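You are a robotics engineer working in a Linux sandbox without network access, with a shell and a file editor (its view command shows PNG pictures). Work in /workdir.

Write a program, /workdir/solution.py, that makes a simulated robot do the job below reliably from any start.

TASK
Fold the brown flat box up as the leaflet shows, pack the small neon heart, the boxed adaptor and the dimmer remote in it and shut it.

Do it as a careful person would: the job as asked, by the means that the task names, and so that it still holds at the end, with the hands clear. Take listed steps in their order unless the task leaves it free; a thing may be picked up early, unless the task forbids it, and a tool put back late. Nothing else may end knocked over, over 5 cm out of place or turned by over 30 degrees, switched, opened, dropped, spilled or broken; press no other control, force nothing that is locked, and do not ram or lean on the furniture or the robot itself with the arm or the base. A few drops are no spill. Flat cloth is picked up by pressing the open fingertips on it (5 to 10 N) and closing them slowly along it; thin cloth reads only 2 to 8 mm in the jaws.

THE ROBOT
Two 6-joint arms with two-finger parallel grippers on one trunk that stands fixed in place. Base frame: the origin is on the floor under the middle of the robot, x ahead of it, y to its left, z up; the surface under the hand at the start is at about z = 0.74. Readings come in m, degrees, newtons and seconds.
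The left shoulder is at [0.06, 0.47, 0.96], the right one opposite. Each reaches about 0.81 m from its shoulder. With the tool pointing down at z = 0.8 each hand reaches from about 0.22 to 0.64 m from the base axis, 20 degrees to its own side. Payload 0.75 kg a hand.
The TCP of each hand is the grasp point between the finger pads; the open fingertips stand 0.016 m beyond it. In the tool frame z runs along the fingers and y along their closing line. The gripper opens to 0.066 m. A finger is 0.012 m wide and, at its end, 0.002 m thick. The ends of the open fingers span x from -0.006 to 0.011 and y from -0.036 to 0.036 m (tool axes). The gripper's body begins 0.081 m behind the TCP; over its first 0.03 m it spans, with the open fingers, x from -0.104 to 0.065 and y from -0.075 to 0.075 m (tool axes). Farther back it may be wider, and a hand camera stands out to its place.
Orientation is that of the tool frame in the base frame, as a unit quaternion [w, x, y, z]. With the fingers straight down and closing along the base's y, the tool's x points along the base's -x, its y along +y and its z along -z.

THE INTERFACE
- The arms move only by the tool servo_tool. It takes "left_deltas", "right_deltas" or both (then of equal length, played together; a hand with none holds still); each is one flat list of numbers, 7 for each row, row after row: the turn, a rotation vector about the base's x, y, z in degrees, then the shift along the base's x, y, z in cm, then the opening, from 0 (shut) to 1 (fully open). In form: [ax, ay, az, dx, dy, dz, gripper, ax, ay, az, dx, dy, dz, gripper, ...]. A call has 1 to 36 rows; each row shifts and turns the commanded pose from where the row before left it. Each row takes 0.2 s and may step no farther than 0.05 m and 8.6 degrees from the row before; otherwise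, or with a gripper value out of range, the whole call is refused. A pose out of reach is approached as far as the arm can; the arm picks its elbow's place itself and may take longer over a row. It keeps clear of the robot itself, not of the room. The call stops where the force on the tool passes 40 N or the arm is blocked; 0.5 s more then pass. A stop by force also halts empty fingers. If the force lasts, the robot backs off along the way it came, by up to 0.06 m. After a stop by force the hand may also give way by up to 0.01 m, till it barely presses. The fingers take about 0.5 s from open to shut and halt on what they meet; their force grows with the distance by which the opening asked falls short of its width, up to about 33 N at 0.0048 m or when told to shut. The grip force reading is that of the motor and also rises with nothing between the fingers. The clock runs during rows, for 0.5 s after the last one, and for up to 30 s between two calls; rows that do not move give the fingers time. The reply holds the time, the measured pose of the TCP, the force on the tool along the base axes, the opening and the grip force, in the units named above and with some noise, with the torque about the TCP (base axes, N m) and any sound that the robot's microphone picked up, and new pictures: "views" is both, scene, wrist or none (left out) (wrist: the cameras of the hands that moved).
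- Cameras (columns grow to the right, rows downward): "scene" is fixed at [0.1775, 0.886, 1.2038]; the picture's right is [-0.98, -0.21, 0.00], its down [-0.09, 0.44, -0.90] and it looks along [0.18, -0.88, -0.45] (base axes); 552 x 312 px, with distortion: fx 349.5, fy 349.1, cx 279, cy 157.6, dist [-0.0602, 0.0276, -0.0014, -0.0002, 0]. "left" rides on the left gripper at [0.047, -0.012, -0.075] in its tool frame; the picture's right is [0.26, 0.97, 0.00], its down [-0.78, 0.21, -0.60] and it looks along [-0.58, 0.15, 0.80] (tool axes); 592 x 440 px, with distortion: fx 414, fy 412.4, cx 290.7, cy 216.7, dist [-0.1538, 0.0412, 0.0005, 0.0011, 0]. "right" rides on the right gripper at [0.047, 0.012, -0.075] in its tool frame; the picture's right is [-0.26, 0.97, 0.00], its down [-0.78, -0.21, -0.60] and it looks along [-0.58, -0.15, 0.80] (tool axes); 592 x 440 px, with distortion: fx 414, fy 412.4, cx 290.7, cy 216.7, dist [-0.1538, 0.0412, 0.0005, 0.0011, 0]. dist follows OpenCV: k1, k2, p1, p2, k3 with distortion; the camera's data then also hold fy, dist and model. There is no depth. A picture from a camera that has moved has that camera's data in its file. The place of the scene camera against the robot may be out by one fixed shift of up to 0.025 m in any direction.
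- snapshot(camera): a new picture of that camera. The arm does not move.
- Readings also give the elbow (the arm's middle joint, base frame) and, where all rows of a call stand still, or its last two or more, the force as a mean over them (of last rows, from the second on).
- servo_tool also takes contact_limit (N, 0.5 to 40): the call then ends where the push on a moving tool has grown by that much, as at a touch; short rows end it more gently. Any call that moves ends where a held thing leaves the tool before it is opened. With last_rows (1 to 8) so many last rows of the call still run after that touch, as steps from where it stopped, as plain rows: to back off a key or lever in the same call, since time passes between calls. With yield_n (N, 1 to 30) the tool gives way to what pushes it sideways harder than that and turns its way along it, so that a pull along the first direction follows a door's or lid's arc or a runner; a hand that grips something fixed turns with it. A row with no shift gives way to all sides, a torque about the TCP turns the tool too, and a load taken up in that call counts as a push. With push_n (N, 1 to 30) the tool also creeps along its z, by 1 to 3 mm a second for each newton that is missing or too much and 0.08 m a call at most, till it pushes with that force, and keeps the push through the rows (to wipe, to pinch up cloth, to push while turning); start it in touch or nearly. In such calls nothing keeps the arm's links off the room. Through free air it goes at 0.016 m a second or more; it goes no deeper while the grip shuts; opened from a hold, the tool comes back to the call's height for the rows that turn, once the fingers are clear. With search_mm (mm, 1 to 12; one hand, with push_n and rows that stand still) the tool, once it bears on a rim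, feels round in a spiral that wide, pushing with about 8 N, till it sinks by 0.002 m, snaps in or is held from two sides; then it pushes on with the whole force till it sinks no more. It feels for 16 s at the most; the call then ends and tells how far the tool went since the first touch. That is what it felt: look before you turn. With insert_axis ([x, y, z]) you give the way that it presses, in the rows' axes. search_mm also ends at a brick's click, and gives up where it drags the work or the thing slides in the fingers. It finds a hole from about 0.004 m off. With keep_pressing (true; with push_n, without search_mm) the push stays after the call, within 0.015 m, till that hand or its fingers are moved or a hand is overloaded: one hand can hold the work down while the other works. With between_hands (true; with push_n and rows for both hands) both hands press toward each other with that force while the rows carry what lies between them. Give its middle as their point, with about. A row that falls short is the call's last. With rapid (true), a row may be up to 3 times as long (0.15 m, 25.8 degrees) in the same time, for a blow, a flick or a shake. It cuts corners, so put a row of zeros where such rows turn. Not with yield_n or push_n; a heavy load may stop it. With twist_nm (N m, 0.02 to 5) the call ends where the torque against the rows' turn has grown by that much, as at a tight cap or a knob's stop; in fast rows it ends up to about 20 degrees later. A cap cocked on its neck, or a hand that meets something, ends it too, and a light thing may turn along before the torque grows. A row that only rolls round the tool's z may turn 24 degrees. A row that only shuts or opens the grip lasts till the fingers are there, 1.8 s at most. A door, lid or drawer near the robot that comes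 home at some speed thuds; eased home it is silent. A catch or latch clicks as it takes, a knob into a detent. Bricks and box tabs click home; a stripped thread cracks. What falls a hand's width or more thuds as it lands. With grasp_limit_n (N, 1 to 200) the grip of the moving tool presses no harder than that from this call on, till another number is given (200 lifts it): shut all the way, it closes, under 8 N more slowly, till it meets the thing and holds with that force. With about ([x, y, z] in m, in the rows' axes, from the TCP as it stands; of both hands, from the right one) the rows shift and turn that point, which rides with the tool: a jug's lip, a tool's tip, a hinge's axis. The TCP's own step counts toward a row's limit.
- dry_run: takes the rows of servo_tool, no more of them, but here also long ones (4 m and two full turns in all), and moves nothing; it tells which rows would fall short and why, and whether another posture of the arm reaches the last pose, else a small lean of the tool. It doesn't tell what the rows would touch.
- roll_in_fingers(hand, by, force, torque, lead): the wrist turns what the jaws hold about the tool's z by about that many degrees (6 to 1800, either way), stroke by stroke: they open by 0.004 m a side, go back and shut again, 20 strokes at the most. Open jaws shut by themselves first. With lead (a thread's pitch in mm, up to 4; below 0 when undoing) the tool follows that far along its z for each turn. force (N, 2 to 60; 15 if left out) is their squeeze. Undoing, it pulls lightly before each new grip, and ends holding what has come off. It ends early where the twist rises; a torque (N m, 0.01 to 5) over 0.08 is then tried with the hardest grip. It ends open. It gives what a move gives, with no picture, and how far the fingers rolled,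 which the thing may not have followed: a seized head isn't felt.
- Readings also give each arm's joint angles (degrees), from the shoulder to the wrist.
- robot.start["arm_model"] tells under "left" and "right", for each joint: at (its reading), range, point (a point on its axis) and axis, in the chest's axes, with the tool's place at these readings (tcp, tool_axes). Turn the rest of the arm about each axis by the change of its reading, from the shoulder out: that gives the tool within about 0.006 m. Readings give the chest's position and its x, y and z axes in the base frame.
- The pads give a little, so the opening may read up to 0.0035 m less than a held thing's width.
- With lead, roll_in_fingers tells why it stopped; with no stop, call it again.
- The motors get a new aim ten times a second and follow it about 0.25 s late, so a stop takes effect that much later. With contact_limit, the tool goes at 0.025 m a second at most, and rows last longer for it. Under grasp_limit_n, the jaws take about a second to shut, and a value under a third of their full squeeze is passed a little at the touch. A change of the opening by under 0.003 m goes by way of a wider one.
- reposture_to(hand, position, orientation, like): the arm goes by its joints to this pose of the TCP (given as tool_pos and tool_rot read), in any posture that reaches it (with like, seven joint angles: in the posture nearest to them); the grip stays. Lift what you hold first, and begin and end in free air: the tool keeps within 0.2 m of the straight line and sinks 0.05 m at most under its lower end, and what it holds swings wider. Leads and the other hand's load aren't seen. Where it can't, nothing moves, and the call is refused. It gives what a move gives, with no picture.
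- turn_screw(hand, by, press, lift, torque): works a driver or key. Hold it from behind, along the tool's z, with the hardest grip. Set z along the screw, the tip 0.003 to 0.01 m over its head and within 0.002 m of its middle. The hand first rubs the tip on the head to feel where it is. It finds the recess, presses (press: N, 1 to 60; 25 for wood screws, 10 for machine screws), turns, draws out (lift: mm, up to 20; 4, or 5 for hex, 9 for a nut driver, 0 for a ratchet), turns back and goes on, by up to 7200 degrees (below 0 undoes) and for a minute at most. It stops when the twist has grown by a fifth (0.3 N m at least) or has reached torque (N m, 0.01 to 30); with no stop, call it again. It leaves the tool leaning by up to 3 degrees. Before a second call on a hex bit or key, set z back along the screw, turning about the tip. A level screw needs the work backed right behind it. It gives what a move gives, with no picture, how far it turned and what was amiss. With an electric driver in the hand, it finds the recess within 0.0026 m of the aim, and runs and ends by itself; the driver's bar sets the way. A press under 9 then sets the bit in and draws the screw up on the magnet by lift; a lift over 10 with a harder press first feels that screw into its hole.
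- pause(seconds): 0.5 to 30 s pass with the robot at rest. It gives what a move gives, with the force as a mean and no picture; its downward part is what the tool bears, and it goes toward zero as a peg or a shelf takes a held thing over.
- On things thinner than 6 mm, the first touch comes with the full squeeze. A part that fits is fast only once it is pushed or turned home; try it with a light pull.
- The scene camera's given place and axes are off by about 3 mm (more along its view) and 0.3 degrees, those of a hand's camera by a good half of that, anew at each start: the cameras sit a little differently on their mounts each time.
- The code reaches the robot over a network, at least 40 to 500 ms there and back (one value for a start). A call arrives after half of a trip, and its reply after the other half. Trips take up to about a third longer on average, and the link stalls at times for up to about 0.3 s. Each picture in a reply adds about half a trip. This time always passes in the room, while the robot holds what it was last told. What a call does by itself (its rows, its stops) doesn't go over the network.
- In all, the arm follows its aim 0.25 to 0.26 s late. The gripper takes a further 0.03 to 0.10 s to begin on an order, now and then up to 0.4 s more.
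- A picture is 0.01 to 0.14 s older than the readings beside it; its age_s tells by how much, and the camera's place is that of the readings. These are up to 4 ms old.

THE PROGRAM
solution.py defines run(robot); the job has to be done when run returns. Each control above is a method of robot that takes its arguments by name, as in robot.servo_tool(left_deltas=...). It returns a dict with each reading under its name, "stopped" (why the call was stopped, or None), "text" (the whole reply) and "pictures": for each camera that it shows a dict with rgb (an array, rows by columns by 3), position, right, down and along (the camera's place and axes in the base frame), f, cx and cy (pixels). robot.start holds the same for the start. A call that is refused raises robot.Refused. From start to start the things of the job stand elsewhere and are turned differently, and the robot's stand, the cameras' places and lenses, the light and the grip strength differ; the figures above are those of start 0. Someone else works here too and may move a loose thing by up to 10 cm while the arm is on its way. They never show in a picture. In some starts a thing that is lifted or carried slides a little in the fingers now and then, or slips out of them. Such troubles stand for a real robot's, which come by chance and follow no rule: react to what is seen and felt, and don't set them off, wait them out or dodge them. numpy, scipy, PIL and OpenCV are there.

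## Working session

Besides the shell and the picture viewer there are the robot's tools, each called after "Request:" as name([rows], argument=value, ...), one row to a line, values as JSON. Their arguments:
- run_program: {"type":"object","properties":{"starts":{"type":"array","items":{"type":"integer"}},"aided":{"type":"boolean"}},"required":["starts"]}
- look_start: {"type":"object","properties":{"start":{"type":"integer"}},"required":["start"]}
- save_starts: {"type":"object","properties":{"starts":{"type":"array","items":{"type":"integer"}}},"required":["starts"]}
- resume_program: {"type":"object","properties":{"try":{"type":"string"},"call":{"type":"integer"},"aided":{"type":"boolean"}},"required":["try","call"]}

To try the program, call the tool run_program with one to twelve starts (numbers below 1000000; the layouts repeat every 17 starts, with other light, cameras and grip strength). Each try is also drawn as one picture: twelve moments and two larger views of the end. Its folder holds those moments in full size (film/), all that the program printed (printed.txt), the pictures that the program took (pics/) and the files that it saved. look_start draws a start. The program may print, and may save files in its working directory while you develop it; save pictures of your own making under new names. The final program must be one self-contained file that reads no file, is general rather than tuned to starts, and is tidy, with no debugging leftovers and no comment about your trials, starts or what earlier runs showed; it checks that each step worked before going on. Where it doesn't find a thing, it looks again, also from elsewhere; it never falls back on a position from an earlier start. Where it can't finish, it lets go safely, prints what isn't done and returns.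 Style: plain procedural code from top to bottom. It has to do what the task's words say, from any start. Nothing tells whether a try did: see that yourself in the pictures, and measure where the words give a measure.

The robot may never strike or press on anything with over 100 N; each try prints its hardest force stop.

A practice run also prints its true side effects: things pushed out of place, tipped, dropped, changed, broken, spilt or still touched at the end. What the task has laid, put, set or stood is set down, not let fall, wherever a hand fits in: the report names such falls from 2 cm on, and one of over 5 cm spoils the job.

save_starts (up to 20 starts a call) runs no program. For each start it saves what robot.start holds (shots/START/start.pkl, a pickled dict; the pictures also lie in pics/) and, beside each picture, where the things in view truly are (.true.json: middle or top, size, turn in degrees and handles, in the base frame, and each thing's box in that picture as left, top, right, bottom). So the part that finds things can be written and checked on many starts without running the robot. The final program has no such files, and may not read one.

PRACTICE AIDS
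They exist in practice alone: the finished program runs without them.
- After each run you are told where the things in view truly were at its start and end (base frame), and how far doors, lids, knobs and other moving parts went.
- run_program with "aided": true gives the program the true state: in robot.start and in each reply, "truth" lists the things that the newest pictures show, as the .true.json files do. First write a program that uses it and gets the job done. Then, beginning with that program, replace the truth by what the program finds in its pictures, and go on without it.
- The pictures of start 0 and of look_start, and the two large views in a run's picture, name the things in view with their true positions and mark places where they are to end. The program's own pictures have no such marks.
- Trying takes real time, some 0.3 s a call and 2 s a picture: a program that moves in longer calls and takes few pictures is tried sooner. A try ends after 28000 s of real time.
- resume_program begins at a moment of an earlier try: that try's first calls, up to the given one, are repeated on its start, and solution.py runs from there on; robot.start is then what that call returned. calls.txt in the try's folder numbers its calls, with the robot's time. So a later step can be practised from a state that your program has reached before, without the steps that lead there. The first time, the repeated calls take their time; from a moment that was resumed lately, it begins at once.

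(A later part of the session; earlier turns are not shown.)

```bash
cd /workdir; cat src/50_fold.py
```

```text
# ---------------------------------------------------------------- folding
# Card springs back to about 0.6 of the angle at which it was held, so each crease is bent well past its goal.

ACROSS, LENGTHWISE = (1, 0, 0), (0, 1, 0)
SIDES = ('side+', 'side-')
FRONT = ('front', 'top', 'inner')
FIRST_PLACE, SECOND_PLACE, LAST_PLACE = (0.395, 0.23), (0.36, 0.23), (0.354, 0.088)
LEFT_CALIBRATION = [
    (0, 40, 200, DOWN, (1, 0, 0)), (90, 20, 110, DOWN, (1, 0, 0)), (-20, 120, 130, (0, -0.5, -1), (1, 0, 0)),
    (60, 90, 130, DOWN, (0, 1, 0)), (-40, 60, 150, (0.4, 0, -1), (0, 1, 0)), (0, 160, 180, DOWN, (-1, 0, 0)),
    (60, -60, 120, (0.2, -0.2, -1), (-1, 0.5, 0)), (-60, 40, 110, DOWN, (1, 0, 0))]
RIGHT_CALIBRATION = [
    (-20, -200, 190, (0, 0.25, -1), (-1, 0, 0)), (-60, -210, 110, (0, 0.1, -1), (-1, 0.3, 0)),
    (-60, -170, 130, (0, 0.3, -1), (0, 1, 0)), (0, -150, 170, (0, 0.8, -1), (1, 0, 0)),
    (40, -220, 110, (0, 0.2, -1), (-1, -0.4, 0))]
FRONT_VIEWS = [(-70, -110, 160, (0, 0.5, -1), LENGTHWISE), (-50, -170, 140, (0, 0.2, -1), (-1, 0, 0)),
               (-30, -120, 170, (0.4, 0.3, -1), (1, 1, 0))]
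TRAY_VIEWS = [(-40, -105, 140, DOWN, (-1, 0, 0)), (-80, -60, 160, (0, 1, -1), (1, 1, 0))] + FRONT_VIEWS
BACK_VIEWS = [(-40, 160, 140), (-70, 60, 180, (-0.3, 0, -1), LENGTHWISE), (0, 100, 220)]
LID_VIEWS = [(-50, 250, 260, DOWN, (1, 1, 0)), (-70, 280, 260, (0, -0.8, -1), LENGTHWISE), (-50, 180, 270),
             (30, 190, 280, (0.4, 0, -1), (0, -1, 0))]


def side_views(s):
    return [(12 + s * 90, 40, 140), (12 + s * 40, 60, 220), (s * 60, -40, 200, DOWN, (-1, 0, 0))]


def straddle(s):
    """Lift a low side a little: one fingertip presses on the floor, the other takes the side's edge,
    and the hand tips over the first."""
    name, hand = sided('side', s), 'left'
    theta, v = angle(name), 0 if s > 0 else -20
    flat, force = theta < 5, DOWN * (18 if s > 0 else 13)
    gap, level = min(66, 18 + 53.2 * cos(theta)), -2.8 if flat else -2
    # Tipping straight away from the shoulder would line the wrist up with the forearm, so the hand leans aside.
    shoulder = in_box(W[hand]['points'][0])
    bearing = np.degrees(np.arctan2(shoulder[1], s * (s * 100 - shoulder[0])))
    lean = np.copysign(max(0, 24 - abs(bearing)) / 1.45, bearing + 8)

    def inner_tip(place, tilt, jaws, ask=None, **options):
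        axes = tool_axes(along(s * sin(tilt), 0, -cos(tilt)), along(*ACROSS))
        axes = turn(axes[:, 1], lean * np.clip(tilt / 30, 0, 1)) @ axes
        return stop(place, axes, ask, **{'speed': 30, 'press': force, 'side': -s * jaws / 2, **options})

    def over(w, **options):
        return inner_tip(at(s * 88, v, w), level, gap, gap, press=None, **options)

    go(hand, over(80, speed=150, swing=True))
    settle(hand, over(max(18, 8 + 53.2 * sin(theta)), speed=150))
    work(hand, over(12, speed=60), over(1.5, speed=20))
    stay(hand)
    place = tip_pose(hand, -s * gap / 2)[0]
    work(hand, inner_tip(place, level, gap))
    if in_box(tip_pose(hand, -s * gap / 2)[0])[2] > 7:
        raise Trouble('a finger has landed on the side')
    touched(hand, -s * gap / 2, UP, at(0, 0, CARD - 0.3), 0.5)
    aim = level
    for _ in range(3 if flat else 0):
        tilt = np.degrees(np.arcsin(tip_pose(hand)[1][:, 2] @ along(s, 0, 0)))
        debug_note('tilt', tilt)
        if abs(tilt - level) < 0.2:
            break
        aim += level - tilt
        work(hand, inner_tip(place, aim, gap))
    work(hand, *[inner_tip(place, aim, gap - 5, gap - 14)] * 2, grasp_limit_n=9 if flat else 5)
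    debug_note('caught', width(hand), in_box(tip_pose(hand, -s * width(hand) / 2)[0]), in_box(tip_pose(hand, s * width(hand) / 2)[0]))
    still = 0
    for tilt in [11, 23, 35] + [46] * 10:
        jaws = width(hand)
        work(hand, inner_tip(place, tilt, jaws, max(0, jaws - 12), press=force if jaws > 32 else DOWN * 5),
             grasp_limit_n=16 if tilt > 40 and theta > 20 else 10)
        debug_note('|', tilt, width(hand), W['reading'][hand + '_finger_force'])
        still = still + 1 if tilt > 40 and abs(jaws - width(hand)) < 1.5 else 0
        if still > 3 or width(hand) < 6 or (theta < 20 and W['reading'][hand + '_finger_force'] < 1):
            break
    jaws = width(hand)
    stay(hand)
    place, wide = tip_pose(hand, -s * jaws / 2)[0], min(66, jaws + 25)
    go(hand, inner_tip(place, tilt, jaws, press=DOWN * 4), inner_tip(place, tilt, jaws + 5, jaws + 5, press=DOWN * 4),
       inner_tip(place, max(0, tilt - 30) if jaws > 20 else 0, wide, wide, speed=60, press=DOWN * 2),
       inner_tip(place + UP * 0.09, 0, wide, 66, speed=150, press=None), grasp_limit_n=200)


def pinch(hand, *stops, thickest=6):
    """Shut the jaws on card and make sure that it is between them."""
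    work(hand, *stops, grasp_limit_n=200)
    holds_card(hand, thickest)


def holds_card(hand, thickest=6):
    debug_note('jaws', width(hand))
    if not 0.7 < width(hand) < thickest:
        raise Trouble(f'the {hand} hand does not hold the card')


def overbend(s):
    """Pinch a half-raised side, lean it far in and hold it there."""
    theta = angle(sided('side', s))

    def wall(degrees, above=0, **options):
        tilt = max(degrees - 90, -12)
        return box_stop(s * (96.5 + 35 * cos(degrees)), 0, 1.5 + 35 * sin(degrees) + above,
                        (s * sin(tilt), 0, -cos(tilt)), **options)

    go('left', wall(theta, 70, gap=50, swing=True))
    settle('left', wall(theta, 35), 2)
    enter('left', wall(theta, speed=60))
    pinch('left', wall(max(theta, 78), gap=0, speed=25))
    carry(FIRST_PLACE)
    work('left', *[wall(a, speed=60) for a in np.linspace(max(theta, 78), 144, 8)[1:]])
    wait(7)
    go('left', *[wall(a, speed=60) for a in np.linspace(144, 85, 6)[1:]], wall(85, gap=30), wall(85, 70, gap=66))
    for kind in ('front ear', 'back ear'):
        expect(sided(kind, s), -2, 3)


def fold_side(s):
    name = sided('side', s)
    if s > 0:
        drag_blank()
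    else:
        move_box(FIRST_PLACE)
    for _ in range(10):
        look('left', side_views(s), name)
        theta = angle(name)
        if theta > 81:
            return
        expect(name, theta, 30)
        if theta > 55:
            overbend(s)
            expect(name, 85, 10)
        else:
            straddle(s)
            expect(name, theta + 25, 18)
    raise Trouble('a side does not stay up')


def pinch_side(s, v):
    """Take hold of a raised side with the left hand."""
    def wall(w, out=0, **options):
        return box_stop(s * (96.5 + out), v, w, DOWN, (s, 0, 0), **options)

    out = 35 * cos(angle(sided('side', s)))
    go('left', wall(120, out, gap=40, swing=True), wall(70, out))
    enter('left', wall(22, out, speed=60))
    pinch('left', wall(22, gap=0, speed=15))


def carry(goal):
    """Slide the box by the side that the left hand holds, till it stands square at the goal."""
    stay('left')
    (place, axes), (origin, box_axes) = tip_pose('left'), box_frame()
    work('left', stop(np.r_[goal, origin[2]] + (place - origin) @ box_axes, box_axes.T @ axes, speed=60))
    W['x'][POSE] = *goal, 0
    doubt(POSE, [0.005, 0.005, 0.03])


def release_side():
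    stay('left')
    place, axes = tip_pose('left')
    go('left', stop(place + UP * 0.002, axes, 30), stop(place + UP * 0.11, axes))


def move_box(goal):
    """Make sure that the box stands square at a place; slide it there by a side if it does not."""
    for _ in range(5):
        s = -1 if angle('side-') > 70 and W['x'][0] > 0.343 else 1
        shaken(sided('side', s), by=2)
        look('left', side_views(s))
        if np.all(np.abs(W['x'][POSE] - (*goal, 0)) < (0.009, 0.016, 0.07)):
            return
        pinch_side(s, 0)
        carry(goal)
        release_side()
    raise Trouble('the box does not follow the hand')


def strayed(goal):
    return np.any(np.abs(W['x'][POSE] - (*goal, 0)) > (0.025, 0.035, 0.2))


def look_at_place(goal, hand, views, *names):
    """Look at the box, and bring it back if it has strayed far from its place."""
    for _ in range(3):
        if strayed(goal):
            move_box(goal)
        picture = look(hand, views, *names)
        if not strayed(goal):
            return picture
    raise Trouble('the box does not stay in its place')


def hold_down(u, v):
    """Keep the box from turning, with the right hand's fingertips on a panel that lies flat."""
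    press_on('right', at(u, v, CARD), tool_axes(along(0, 0.56, -1), along(*ACROSS)), 12, 20)


def fold_ear(s, end):
    """Fold in the ear of the side s at the front (end -1) or back (end 1)."""
    name = sided('front ear' if end < 0 else 'back ear', s)

    def ear(degrees, w, out=0, **options):
        closing = s * end * cos(degrees), sin(degrees), 0
        return box_stop(s * (96.5 + out - 47 * sin(degrees)), end * (78.3 + 47 * cos(degrees)), w, DOWN, closing, **options)

    look_at_place(LAST_PLACE if end > 0 else SECOND_PLACE, 'left', BACK_VIEWS if end > 0 else side_views(s))
    begin = max(0, angle(name))
    out = 40 * cos(angle(sided('side', s)))
    go('left', ear(begin, 150, out, gap=44, swing=True))
    hold_down(*((-s * 50, -12) if end > 0 else (-s * 70, -178)))
    settle('left', ear(begin, 68, out), 3)
    enter('left', ear(begin, 31, out, speed=60))
    pinch('left', ear(begin, 31, gap=0, speed=15))
    expect(name, 50, 35)
    work('left', *[ear(a, 31, speed=80) for a in np.linspace(begin, 149, 14)[1:]])
    wait(7)
    debug_tell('ear held')
    holds_card('left')
    work('left', *[ear(a, 31, speed=80) for a in np.linspace(149, 86, 6)[1:]], ear(86, 33, gap=25))
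    go('left', ear(86, 70), ear(86, 130, gap=66))
    lift_off('right')
    expect(name, 86, 2)
    shaken(sided('side', s), by=2)


def finger(which, u, v, w, tilt, gap, push=(0, 0), **options):
    """A waypoint for one fingertip (-1 the nearer to the front, 1 the farther) of a hand that closes lengthwise
    and points towards the back. push is a force and its angle below the level."""
    press = push[0] * along(0, cos(push[1]), -sin(push[1]))
    return box_stop(u, v, w, (0, sin(tilt), -cos(tilt)), LENGTHWISE, gap=gap, side=which * gap / 2, press=press, **options)


def raise_front():
    """Get a finger under the front wall, stand it up and break the crease along its top."""
    def shovel(v, w, **options):
        return finger(-1, -35, v, w, 45, 66, **options)

    move_box(SECOND_PLACE)
    pinch_side(-1, 40)
    held = tip_pose('left')
    go('right', shovel(-250, 110, swing=True), shovel(-225, 55))
    if angle('front') < 25:
        work('left', stop(held[0] + UP * 0.038, held[1], speed=50))
        holds_card('left')
        go('right', shovel(-180, 12, speed=60), shovel(-160, 12, speed=60))
        work('left', stop(held[0] + UP * 0.001, held[1], speed=50))
    expect('front', 45, 20)
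    expect('top', 35, 20)
    work('right', shovel(-148, 32, speed=40), shovel(-134, 53, speed=40), shovel(-107, 69, speed=40),
         shovel(-80, 74, speed=40, push=(3, 0)))
    work('right', shovel(-66, 70, speed=20, push=(10, 30)), shovel(-59, 59, speed=20, push=(10, 70)),
         shovel(-58, 48, speed=20, push=(6, 100)))
    wait(4)
    debug_tell('front held')
    go('right', shovel(-66, 72, speed=60), shovel(-95, 85, speed=80), shovel(-190, 85), shovel(-240, 110))
    release_side()
    shaken(*SIDES, by=3)
    look('right', FRONT_VIEWS, 'front', 'top')
    if angle('front') < 35 or angle('top') < 35:
        raise Trouble('the front wall does not stay bent')


def front_grip(pitch, w, **options):
    """A waypoint for jaws on the doubled front wall, with the box tipped forward by some degrees."""
    return box_stop(10, -81.7 + 3.5 * cos(pitch) - w * sin(pitch), w * cos(pitch) + 3.5 * sin(pitch),
                    (0, sin(pitch), -cos(pitch)), LENGTHWISE, **options)


def roll_front():
    """With the left hand holding the box, roll the inner wall over the ears and down against the front wall."""
    def over(v, w, tilt, gap=60, **options):
        return finger(1, 10, v, w, tilt, gap, **options)

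    def before(v, w, tilt, **options):
        return finger(-1, 10, v, w, tilt, 66, **options)

    move_box(LAST_PLACE)
    pinch_side(-1, 45)
    look('right', FRONT_VIEWS)
    if angle('top') + angle('inner') < 88:
        way = [over(-150, 87, 15), over(-110, 87, 15, speed=60), over(-58, 83, 12, speed=50), over(-41, 73, 10, speed=40, push=(2, 40))]
    else:
        way = [before(-150, 27, 52), before(-100, 28, 52, speed=50), before(-83, 32, 52, speed=30), over(-40, 68, 38, 54, speed=30)]
    go('right', over(-190, 130, 15, swing=True), way[0])
    for name in FRONT:
        expect(name, 65, 18)
    work('right', *way[1:], over(-35, 51, 6, 54, speed=40, push=(2, 90)))
    work('right', over(-39, 34, 3, 51, speed=20, push=(2, 120)), over(-50, 22, 2, 38, speed=20, push=(2, 130)))
    work('right', over(-62, 17, 2, 25, speed=20))


def squeeze_front():
    """Squeeze the doubled wall shut; where the tabs drag on the floor, ease off and squeeze again."""
    for _ in range(7):
        work('right', front_grip(2, 17, gap=min(25, width('right') + 5), speed=20),
             *[front_grip(2, 17, gap=0, speed=15)] * 2, grasp_limit_n=200)
        debug_note('jaws', width('right'))
        if width('right') < 9.5:
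            break
    if not 6.5 < width('right') < 11:
        raise Trouble('the inner wall does not come down')


def draw_tabs_in():
    """Slide the lightly closed jaws down the doubled wall, which draws its tabs into their slots."""
    wait(2)
    stay('right')
    place, axes = tip_pose('right')
    for force in (3, 7, 11, 13):
        if not W['clicks']:
            work('right', *[stop(place, axes, 0, press=DOWN * force)] * 2, grasp_limit_n=5)
            wait(1)
            debug_tell('drawn')


def expect_front(top):
    for name in (*FRONT, 'front ear+', 'front ear-', *SIDES):
        expect(name, {'top': top, 'inner': 179 - top}.get(name, 89.5), 1.5)


def lock_front():
    """Roll the inner wall down till its tabs click, and press them home."""
    if not W['clicks']:
        roll_front()
        for _ in range(3):
            squeeze_front()
            draw_tabs_in()
            if W['clicks']:
                break
        else:
            raise Trouble('the tabs do not click home')
        expect_front(81)
        back_off('right', 100)
        release_side()
    look('right', TRAY_VIEWS)
    press_on('right', at(-10, -75, 58), tool_axes(DOWN, along(*ACROSS)), 19, 66, height=40)
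    wait(2)
    debug_tell('pressed')
    if in_box(tip_pose('right')[0])[2] < 48:
        W['clicks'] = 0
        for name in FRONT:
            expect(name, 65, 18)
        raise Trouble('the inner wall has sprung out')
    lift_off('right', 60)
    expect_front(89)


def raise_back():
    """Tip the box by its front wall, get a finger under the lid's end and swing it up."""
    def under(v, w, slope=45, gap=66, **options):
        return box_stop(0, v, w, (0, -cos(slope), -sin(slope)), (0, sin(slope), -cos(slope)), gap=gap, side=gap / 2, **options)

    def arc(degrees, radius=196, **options):
        return under(81.7 + radius * cos(degrees), radius * sin(degrees), max(45, degrees - 20), 66 if degrees < 60 else 40, **options)

    move_box(LAST_PLACE)
    look('right', TRAY_VIEWS)
    go('left', under(385, 150, swing=True))
    if angle('back') < 12:
        go('right', front_grip(3, 130, gap=30, swing=True))
        settle('right', front_grip(3, 70), 2)
        enter('right', front_grip(2, 28, speed=60))
        pinch('right', front_grip(2, 28, gap=0, speed=15), thickest=13)
        work('right', front_grip(15, 28, speed=20))
        holds_card('right', 13)
    go('left', under(365, 55), under(322, 12, speed=60), under(300, 12, speed=60))
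    if angle('back') < 12:
        work('right', front_grip(1, 28, speed=25))
        go('right', front_grip(1, 28, gap=30), front_grip(1, 110))
    hold_down(-10, 10)
    expect('back', 35, 18)
    expect('lid', 10, 12)
    work('left', *[arc(a, 215 - 0.4 * min(a, 50), speed=90) for a in range(12, 103, 10)])
    wait(6)
    debug_tell('back held')
    go('left', *[arc(a, speed=120) for a in (85, 70, 55, 48)], arc(48, 290))
    look('left', LID_VIEWS, 'back', 'lid')
    if angle('back') + angle('lid') < 32:
        raise Trouble('the back wall does not stay up')
    if angle('back') < 30:
        lift_off('right')
        for s in (1, -1):
            fold_ear(s, 1)


def either_way(hand, path):
    """The way round (1 or -1) in which a hand can follow a path with its jaws."""
    for flip in (-1, 1):
        try:
            plan(hand, path(flip))
            return flip
        except Trouble:
            pass
    raise Trouble(f'the {hand} hand cannot reach round the lid')


def bend_wing(s):
    """Take a wing from the lid's end and turn it in till it lies almost back on the lid."""
    name = sided('wing', s)
    begin, slant = angle(name), 22 if s > 0 else 12

    def wing(degrees, flip, away=0, **options):
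        frames = folded({name: degrees})
        axes = frames[name][0]
        pointing = -cos(slant) * axes[:, 1] - s * sin(slant) * axes[:, 0]
        return stop(on(frames, name, s * 129, 250 + away, 1.5), tool_axes(pointing, flip * axes[:, 2]), **options)

    flip = either_way('left', lambda way: [wing(begin, way, 50, swing=True)] + [wing(a, way) for a in np.linspace(begin, 161, 10)])
    go('left', wing(begin, flip, 50, gap=50, swing=True))
    settle('left', wing(begin, flip, 35), 2)
    enter('left', wing(begin, flip, speed=60))
    pinch('left', wing(begin, flip, gap=0, speed=15))
    expect(name, 80, 25)
    work('left', *[wing(a, flip, speed=80) for a in np.linspace(begin, 159, 15)[1:]])
    wait(9)
    debug_tell('held %.1f' % width('left'))
    go('left', *[wing(a, flip, speed=80) for a in np.linspace(159, 90, 6)[1:]], wing(90, flip, gap=20),
       wing(90, flip, 50), wing(90, flip, 80, gap=66))


def hold_floor():
    """Have the right hand keep the box still while the lid is worked on."""
    if not W['right']['press'].any():
        move_box(LAST_PLACE)
        look('right', TRAY_VIEWS)
        hold_down(-10, 10)


def fold_wing(s):
    name = sided('wing', s)
    hold_floor()
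    for enough in (85, 85, 83, 83):
        shaken('back', 'lid', 'flap')
        look('left', LID_VIEWS, 'back', 'lid', name)
        if angle(name) > enough:
            return
        bend_wing(s)
    raise Trouble('a wing does not stay up')


def fold_flap():
    """Bend the flap only so far that it will press against the front wall from inside and keep the lid shut."""
    def edge(back, degrees, depth=20, **options):
        frames = folded({'back': back, 'flap': degrees})
        axes = frames['flap'][0]
        return stop(on(frames, 'flap', 0, 333 - depth, 1.5), tool_axes(-axes[:, 1], -axes[:, 2]), **options)

    hold_floor()
    for _ in range(3):
        shaken('back', 'lid')
        look('left', LID_VIEWS, 'back', 'lid', 'flap')
        back, begin = angle('back'), angle('flap')
        if begin > 40:
            lift_off('right')
            return
        go('left', edge(back, begin, -80, gap=60, swing=True), edge(back, begin, -20))
        enter('left', edge(back, begin, speed=60))
        pinch('left', edge(back, begin, gap=0, speed=15))
        expect('flap', 45, 20)
        work('left', *[edge(back + (30 - back) * t, begin + (90 - begin) * t, speed=80) for t in np.linspace(0, 1, 12)[1:]])
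        wait(4)
        go('left', *[edge(30 + 15 * t, 90 - 38 * t, speed=80) for t in np.linspace(0, 1, 6)[1:]],
           edge(45, 52, gap=30), edge(45, 52, -60))
    raise Trouble('the flap does not stay bent')
```

```bash
cd /workdir; cat src/40_see.py src/45_look.py
```

```text
# ---------------------------------------------------------------- seeing the box

# The open fingers in the left camera's picture, in focal lengths from its middle.
FINGERS = np.array([[(-0.75, -0.30), (-0.295, -0.33), (-0.295, -0.19), (-0.66, 0.56), (-0.75, 0.56)],
                    [(0.325, -0.165), (0.75, 0.085), (0.75, 0.56), (0.37, 0.56), (0.27, -0.09)]])
MAP_CORNER, MAP_CELL, MAP_SHAPE = np.array([0.05, -0.25]), 0.003, (300, 250)
DICE = np.random.default_rng(0)


def set_up_estimate():
    W['x'] = np.zeros(SIZE)
    W['x'][BOX] = 0.38, 0.17, 0, 0.74
    spread = np.full(SIZE, 1e-4)
    spread[3] = 0.001
    for hand in HANDS:
        spread[ZEROS[hand]] = np.radians([1.0, 0.6, 0.8, 2.2, 2.2, 2.2])
        spread[MOUNT[hand]] = [0.0015, 0.0015, 0.0025] + [0.003] * 3
    W['P'] = np.diag(spread ** 2)


def doubt(index, spread):
    """Widen the estimate's spread of some values, as after a thing was touched."""
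    index = np.arange(SIZE)[index]
    W['P'][index, index] += np.square(spread)


def table_colour(picture):
    """The colour that the pale table has in a camera."""
    rgb = picture['rgb'][::4, ::4].reshape(-1, 3).astype('f4') + 8
    pale = (rgb.min(1) > 110) & (rgb.max(1) < 1.35 * rgb.min(1))
    return np.median(rgb[pale], 0) if pale.sum() > 200 else np.full(3, 180, 'f4')


def take_picture(hand):
    """A hand camera's picture with the arm's state, its colours relative to the table's and its free part."""
    reply = W['robot'].snapshot(camera=hand)
    count_clicks(reply)
    picture = dict(reply['pictures'][hand], hand=hand, q=motor_angles(hand))
    debug_picture(picture)
    return develop(picture)


def develop(picture):
    hand = picture['hand']
    colour = (cv2.GaussianBlur(picture['rgb'].astype('f4'), (0, 0), 0.7) + 8) / W[hand]['white']
    free = np.ones(colour.shape[:2], 'u1')
    for finger in FINGERS * [1 if hand == 'left' else -1, 1]:
        cv2.fillConvexPoly(free, (finger * picture['f'] + [picture['cx'], picture['cy']]).astype('i4'), 0)
    picture.update(colour=colour, free=free, card=card_evidence(colour) * free)
    return picture


def card_evidence(colour):
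    """For each pixel 1 if it shows brown card, -1 if something else, 0 if it is too dark or too red to tell."""
    red, green, blue = np.moveaxis(colour, -1, 0)
    tint, light = np.log((red + green) / (2 * blue)), colour.mean(2)
    unclear = (light < 0.2) | ((light < 0.4) & (tint < 0.3)) | (np.log(red / green) > 0.13 + 0.4 * np.abs(tint))
    unclear = cv2.dilate(cv2.morphologyEx(unclear.astype('u1'), cv2.MORPH_OPEN, np.ones((7, 7))), np.ones((7, 7)))
    return np.clip((tint - 0.16) / 0.09, -1, 1) * (1 - unclear)


def camera_pose(picture, x):
    """The camera's place and axes, and their derivative (shift, turn) by the estimate."""
    hand = picture['hand']
    tcp, axes, jacobian = forward(hand, picture['q'] + x[ZEROS[hand]] + x[PLAY])
    mount = x[MOUNT[hand]]
    place = tcp + axes @ (W[hand]['camera'][0] + mount[:3])
    view = axes @ spin(mount[3:]) @ W[hand]['camera'][1]
    slope = np.zeros((6, SIZE))
    jacobian[:3] += np.cross(jacobian[3:].T, place - tcp).T
    slope[:, ZEROS[hand]] = slope[:, PLAY] = jacobian
    slope[:, MOUNT[hand]] = np.kron(np.eye(2), axes)
    return place, view, slope


def project(picture, place, view, points):
    """Pixels of points, and whether they lie in the picture."""
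    local = (points - place) @ view
    depth = np.maximum(local[..., 2], 1e-3)
    a, b = local[..., 0] / depth, local[..., 1] / depth
    k1, k2, p1, p2 = picture['dist'][:4]
    r2 = a * a + b * b
    bend = 1 + k1 * r2 + k2 * r2 * r2
    column = picture['f'] * (a * bend + 2 * p1 * a * b + p2 * (r2 + 2 * a * a)) + picture['cx']
    row = picture['fy'] * (b * bend + p1 * (r2 + 2 * b * b) + 2 * p2 * a * b) + picture['cy']
    rows, columns = picture['rgb'].shape[:2]
    seen = (local[..., 2] > 0.02) & (r2 < 1.5) & (column > 2) & (column < columns - 3) & (row > 2) & (row < rows - 3)
    return np.stack([column, row], -1), seen


def from_above(picture, image, corner, cell, shape, height=0.0):
    """An image of the picture laid on a level plane so high over the table: columns along x, rows along y."""
    place, view, _ = camera_pose(picture, W['x'])
    rows, columns = np.indices(shape)
    points = np.stack([corner[0] + columns * cell, corner[1] + rows * cell, np.full(shape, W['x'][3] + height)], -1)
    pixels, seen = project(picture, place, view, points)
    pixels[~seen] = -10
    return cv2.remap(image.astype('f4'), pixels.astype('f4'), None, cv2.INTER_LINEAR)


def cover(picture, evidence, guesses):
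    """For each guess of the estimate, the sum of the evidence that the box's outline would cover."""
    place = camera_pose(picture, W['x'])[0]
    shadows = []
    for name, (matrix, shift) in panel_frames(guesses).items():
        points = np.swapaxes(matrix @ CORNERS[name].T, 1, 2) + shift[:, None] - place
        scale = (place[2] - W['x'][3]) / np.maximum(-points[..., 2:], 0.01)
        shadows.append(np.round((place[:2] + points[..., :2] * scale - MAP_CORNER) / MAP_CELL * 4).astype('i4'))
    sums = []
    for polygons in zip(*shadows):
        mask = np.zeros(MAP_SHAPE, 'u1')
        for polygon in polygons:
            cv2.fillConvexPoly(mask, polygon, 1, shift=2)
        sums.append(cv2.mean(evidence, mask)[0] * cv2.countNonZero(mask))
    return np.array(sums)


def search_box(pictures, low, high):
    """The estimate between two bounds whose outline covers the most card and the least else."""
    maps = [from_above(picture, picture['card'], MAP_CORNER, MAP_CELL, MAP_SHAPE) for picture in pictures]
    guesses, best = DICE.uniform(low, high, (1500, SIZE)), np.zeros((0, SIZE))
    for width_left in 0.15 * 0.7 ** np.arange(8):
        guesses = np.vstack([best, guesses])
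        scores = sum(cover(picture, evidence, guesses) for picture, evidence in zip(pictures, maps))
        best = guesses[np.argsort(-scores)[:15]]
        blend = best[DICE.integers(15, size=(3, 200))]
        guesses = blend[0] + 0.5 * (blend[1] - blend[2]) + DICE.normal(size=(200, SIZE)) * width_left * (high - low) / 2
        guesses = np.clip(guesses, low, high)
    return best[0]


def hits_box(frames, place, points):
    """Whether the rays from a place through points meet any panel."""
    hit = np.zeros(len(points), bool)
    for name, (matrix, shift) in frames.items():
        normals, limits = FACES[name]
        room = limits - normals @ ((place - shift) @ matrix)
        rate = (points - place) @ matrix @ normals.T + 1e-12
        enter, leave = np.where(rate < 0, room / rate, 0).max(1), np.where(rate > 0, room / rate, 1e9).min(1)
        hit |= enter < leave
    return hit


def silhouette(x, place):
    """Points on the box's outline as seen from a place, the outward direction at each,
    and how each moves with the estimate."""
    frames = panel_frames(x)
    points, ways, slopes = [], [], []
    for name, (matrix, shift) in frames.items():
        rim = RIMS[name][0] @ matrix.T + shift
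        slope = np.zeros((len(rim), 3, SIZE))
        slope[:, :, [0, 1, 3]] = np.eye(3)
        slope[:, :, 2] = np.cross(UP, rim - frames['floor'][1])
        points.append(rim)
        ways.append(RIMS[name][1] @ matrix.T)
        slopes.append(slope)
        while name != 'floor':
            parent, point, axis, _ = PANELS[name]
            matrix, shift = frames[parent]
            pivot = matrix @ np.array([*point, CARD / 2]) * MM + shift
            slope[:, :, ANGLE[name]] = np.cross(matrix @ [*axis, 0], rim - pivot)
            name = parent
    points, slopes = np.vstack(points), np.vstack(slopes)
    aside = np.cross(np.vstack(ways), points - place)
    aside /= np.linalg.norm(aside, axis=1)[:, None] + 1e-12
    aside *= np.where(hits_box(frames, place, points + aside * 0.2 * MM), -1, 1)[:, None]
    for distance in (0.2, 2, 4):
        free = ~hits_box(frames, place, points + aside * distance * MM)
        points, aside, slopes = points[free], aside[free], slopes[free]
    return points, aside, slopes


def sample(image, pixels):
    return map_coordinates(image, [pixels[..., 1], pixels[..., 0]], order=1)


def outline_misses(picture, x, reach):
    """By how many pixels the card's edges in the picture lie off the expected outline (nan where there is none
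    within reach), and how that outline moves with the estimate."""
    place, view, camera_slope = camera_pose(picture, x)
    points, aside, slopes = silhouette(x, place)
    pixels, seen = project(picture, place, view, points)
    points, aside, slopes, pixels = points[seen], aside[seen], slopes[seen], pixels[seen]
    gradient = np.stack([project(picture, place, view, points + e * 1e-5)[0] - pixels for e in np.eye(3)], -1) / 1e-5
    tangent = np.einsum('nij,nj->ni', gradient, np.cross(points - place, aside))
    normal = np.c_[-tangent[:, 1], tangent[:, 0]] / (np.linalg.norm(tangent, axis=1)[:, None] + 1e-9)
    normal *= np.sign(np.einsum('ni,nij,nj->n', normal, gradient, aside))[:, None]
    steps = np.arange(-reach - 3, reach + 3.1)
    profile = sample(picture['card'], pixels[:, None] + normal[:, None] * steps[:, None])
    inside, outside = profile[:, 2:-3], profile[:, 3:-2]
    crossing = (inside > 0) & (outside <= 0) & (profile[:, :-5] > 0.3) & (profile[:, 5:] < -0.3)
    offsets = np.where(crossing, steps[2:-3] + inside / np.maximum(inside - outside, 1e-6), 1e3)
    misses = offsets[np.arange(len(offsets)), np.abs(offsets).argmin(1)]
    clear = np.all(profile[:, reach:reach + 7] != 0, 1)
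    pull = np.einsum('ni,nij->nj', normal, gradient)
    rows = np.einsum('ni,nij->nj', pull, slopes) - np.c_[pull, np.cross(points - place, pull)] @ camera_slope
    return np.where(misses < 1e3, misses, np.nan)[clear], rows[clear]


def fit_box(picture, x, covariance):
    """Fit the box's outline to a picture, beginning at x. Gives the share of the outline that then agrees,
    the corrected estimate and its covariance."""
    prior, covariance = W['x'].copy(), covariance.copy()
    prior[PLAY] = covariance[PLAY] = covariance[:, PLAY] = 0
    covariance[PLAY, PLAY] = np.eye(6) * np.radians(0.07) ** 2
    firmness = np.linalg.inv(covariance)
    for reach in (40, 30, 20, 12, 8, 5, 3, 3):
        misses, rows = outline_misses(picture, x, reach)
        found = np.isfinite(misses)
        rows, offsets, step, noise = rows[found], misses[found], np.zeros(SIZE), max(0.6, reach / 8)
        for k in range(6):
            weight = 1 / (1 + ((offsets - rows @ step) / (noise * (1 + 8 / (1 + k * k)))) ** 2) / (3 * noise) ** 2
            total = firmness + rows.T @ (rows * weight[:, None])
            step = np.linalg.solve(total, rows.T @ (weight * offsets) + firmness @ (prior - x))
        x = x + step
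    share = np.sum(np.abs(offsets - rows @ step) < 2) / max(len(misses), 40)
    debug_fit(picture, len(misses), share, x)
    return share, x, np.linalg.inv(total)


def accept(share, x, covariance):
    """Take a fit over as the estimate if it is good enough."""
    if share > 0.78:
        W['x'], W['P'] = x, covariance
    return share > 0.78


# ---------------------------------------------------------------- looking and getting about

PARKING = {'left': [0.33, 0.42, 0.98], 'right': [0.33, -0.25, 0.98]}


def spread(index):
    return np.sqrt(np.diag(W['P'])[index])


def expect(name, degrees, give_or_take):
    """Set what a crease's angle should be after it was worked on."""
    index = ANGLE[name]
    W['x'][index] = np.radians(degrees)
    W['P'][index] = W['P'][:, index] = 0
    doubt(index, np.radians(give_or_take))


def shaken(*names, by=4):
    """Allow for some creases having given way a little."""
    for name in names:
        doubt(ANGLE[name], np.radians(by))


def locate(picture):
    """Correct the estimate by a picture; if the box is not about where it should be, search more widely."""
    span, fits = np.zeros(SIZE), []
    span[list(ANGLE.values())] = 2.5 * spread(list(ANGLE.values()))
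    near = 2.5 * spread(POSE) + spread(ZEROS[picture['hand']]).max() * np.array([1, 1, 3])
    for span[POSE], handicap in ((near, 0), (near, 0), ((0.12, 0.12, 0.7), 0.04)):
        covariance = W['P'].copy()
        if handicap:
            covariance[POSE, POSE] += np.diag(span[POSE] / 2) ** 2
        share, *fit = fit_box(picture, search_box([picture], W['x'] - span, W['x'] + span), covariance)
        fits.append((share - handicap, *fit))
        if share > 0.9:
            break
    return accept(*max(fits, key=lambda fit: fit[0]))


def well_known(names):
    """Whether the box's place and the named creases are known well enough, the arms' own errors aside."""
    index = [0, 1, 2, *ANGLE.values()]
    spreads = dict(zip(index, np.sqrt(np.diag(np.linalg.inv(np.linalg.inv(W['P'])[np.ix_(index, index)])))))
    limits = {0: 0.0015, 1: 0.002, 2: 0.012, **{ANGLE[name]: 0.05 for name in names}}
    return all(spreads[i] < limit for i, limit in limits.items())


def look(hand, views, *names):
    """Measure the box's place and the named creases anew, from as many of the views as it takes.
    A view is the tips' place in the box frame, and may add the tool's pointing and closing directions.
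    Gives the last picture."""
    make_way_for(hand)
    doubt(POSE, [0.012, 0.012, 0.06])
    for count, view in enumerate(views * 3):
        if count == 2 * len(views):
            shaken(*CREASES, by=12)
        before, point = box_frame()[0], box_stop(*view, gap=66, swing=True)
        if posture(hand, point) is None:
            continue
        go(hand, point, grasp_limit_n=200)
        picture = take_picture(hand)
        if locate(picture) and np.linalg.norm(box_frame()[0] - before) < 0.04 and well_known(names):
            debug_look(names)
            return picture
    raise Trouble('the box cannot be made out')


def back_off(hand, distance=80):
    """Open the jaws a little and draw the fingers straight back, giving way to the robot itself if need be."""
    stay(hand)
    place, axes = tip_pose(hand)
    work(hand, stop(place, axes, min(66, width(hand) + 14)), grasp_limit_n=200)
    back, aside = -axes[:, 2] * distance * MM, unit((place - tip_pose(OTHER[hand])[0]) * [1, 1, 0]) * 0.05
    ahead = np.array([0.05, 0, 0])
    for step in (back, back / 2 + aside, back / 2 + ahead, back / 2, aside, ahead):
        try:
            go(hand, stop(place + step, axes, speed=80))
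            return
        except Trouble:
            stay(hand)
    raise Trouble(f'the {hand} hand cannot be drawn back')


def park(hand):
    """Take a hand up and away from the work."""
    if np.linalg.norm(tip_pose(hand)[0] - PARKING[hand]) > 0.03:
        if tip_pose(hand)[0][2] < at(0, 0, 100)[2]:
            back_off(hand, 100)
        go(hand, stop(PARKING[hand], tool_axes(DOWN, [0, 1, 0]), 66, swing=True), grasp_limit_n=200)


def make_way_for(hand):
    """Park the other hand unless it holds or presses something."""
    other = OTHER[hand]
    if W[other]['grip'] > 0 and not W[other]['press'].any():
        park(other)


def attempt(step, *arguments, tries=4):
    """Do a step; where it goes wrong, let go, take both hands away and begin it again."""
    for tries_left in reversed(range(tries)):
        try:
            return step(*arguments)
        except Trouble as trouble:
            if not tries_left:
                raise
            print('Once more, because', trouble)
            clear_hands()


def clear_hands():
    """Let go and park both hands; where one is in the other's way, the other goes first."""
    waiting = sorted(HANDS, key=lambda hand: -tip_pose(hand)[0][2])
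    for _ in range(5):
        hand = waiting.pop(0)
        try:
            back_off(hand)
            park(hand)
        except Trouble:
            waiting.append(hand)
        if not waiting:
            return
    raise Trouble('the hands cannot be taken away')


def press_on(hand, place, axes, force, gap, height=100):
    """Set the fingertips down on a place from so many mm above it, and press."""
    go(hand, stop(place + UP * height * MM, axes, gap, swing=True))
    settle(hand, stop(place + UP * 0.018, axes, speed=120), 2)
    work(hand, stop(place - UP * 0.003, axes, speed=25))
    stay(hand)
    place, axes = tip_pose(hand)
    work(hand, stop(place, axes, press=DOWN * force))
    return place


def lift_off(hand, height=90):
    stay(hand)
    place, axes = tip_pose(hand)
    go(hand, stop(place + UP * 0.015, axes, speed=50), stop(place + UP * height * MM, axes))


def find_blank():
    """Find the flat blank from high above, looking from more places if need be."""
    park('right')
    low, high = W['x'].copy(), W['x'].copy()
    low[POSE], high[POSE] = (0.2, -0.02, -1.1), (0.62, 0.36, 1.1)
    doubt(POSE, [0.2, 0.2, 1])
    for x, near, far in ((0.38, 0.2, 0.4), (0.46, 0.27, 0.45), (0.3, 0.1, 0.33)):
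        pictures = []
        for y in (near, far):
            go('left', stop([x, y, 1.0], tool_axes(DOWN, [1, 0, 0]), 66, swing=True))
            pictures.append(take_picture('left'))
        guess = search_box(pictures, low, high)
        if accept(*fit_box(pictures[0], guess, W['P'])) and locate(pictures[1]):
            return
    raise Trouble('the flat box cannot be found')


def calibrate(hand, views):
    """Learn the errors of an arm's readings by seeing the box from several sides.
    A view is the tips' place from the box's middle (mm) and the tool's directions, all along the room's axes."""
    doubt(POSE, [0.002, 0.002, 0.004])
    good = 0
    for *place, pointing, closing in views:
        go(hand, stop(box_frame()[0] + np.array(place) * MM, tool_axes(pointing, closing), 66, swing=True))
        good += locate(take_picture(hand))
    debug_look(())
    if good < len(views) - 2:
        raise Trouble(f'the {hand} camera does not make out the box')


def drag_blank():
    """Slide the flat blank to where the left hand reaches its far side."""
    for _ in range(4):
        farthest = max((CORNERS[name] @ matrix[0] + shift[0]).max() for name, (matrix, shift) in panel_frames(W['x']).items())
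        x, y = W['x'][:2]
        shift = np.array([min(np.clip(x, 0.33, 0.36) - x, max(0, 0.53 - farthest)), max(0, 0.22 - y), 0])
        if np.linalg.norm(shift) < 0.025:
            return
        axes = tool_axes(DOWN, [0, 1, 0])
        place = press_on('left', at(np.clip((0.36 - x) / MM, -30, 30), 60, CARD), axes, 14, 30)
        work('left', stop(place + shift, axes, speed=60, press=DOWN * 16 + 6 * unit(shift)))
        W['x'][:2] += (tip_pose('left')[0] - place)[:2]
        lift_off('left')
        doubt(POSE, [0.015, 0.015, 0.1])
        go('left', stop(at(0, 0, 0) + [0.01, 0.03, 0.22], tool_axes(DOWN, [1, 0, 0]), 66, swing=True))
        if not locate(take_picture('left')):
            find_blank()
    raise Trouble('the flat box does not slide')
```

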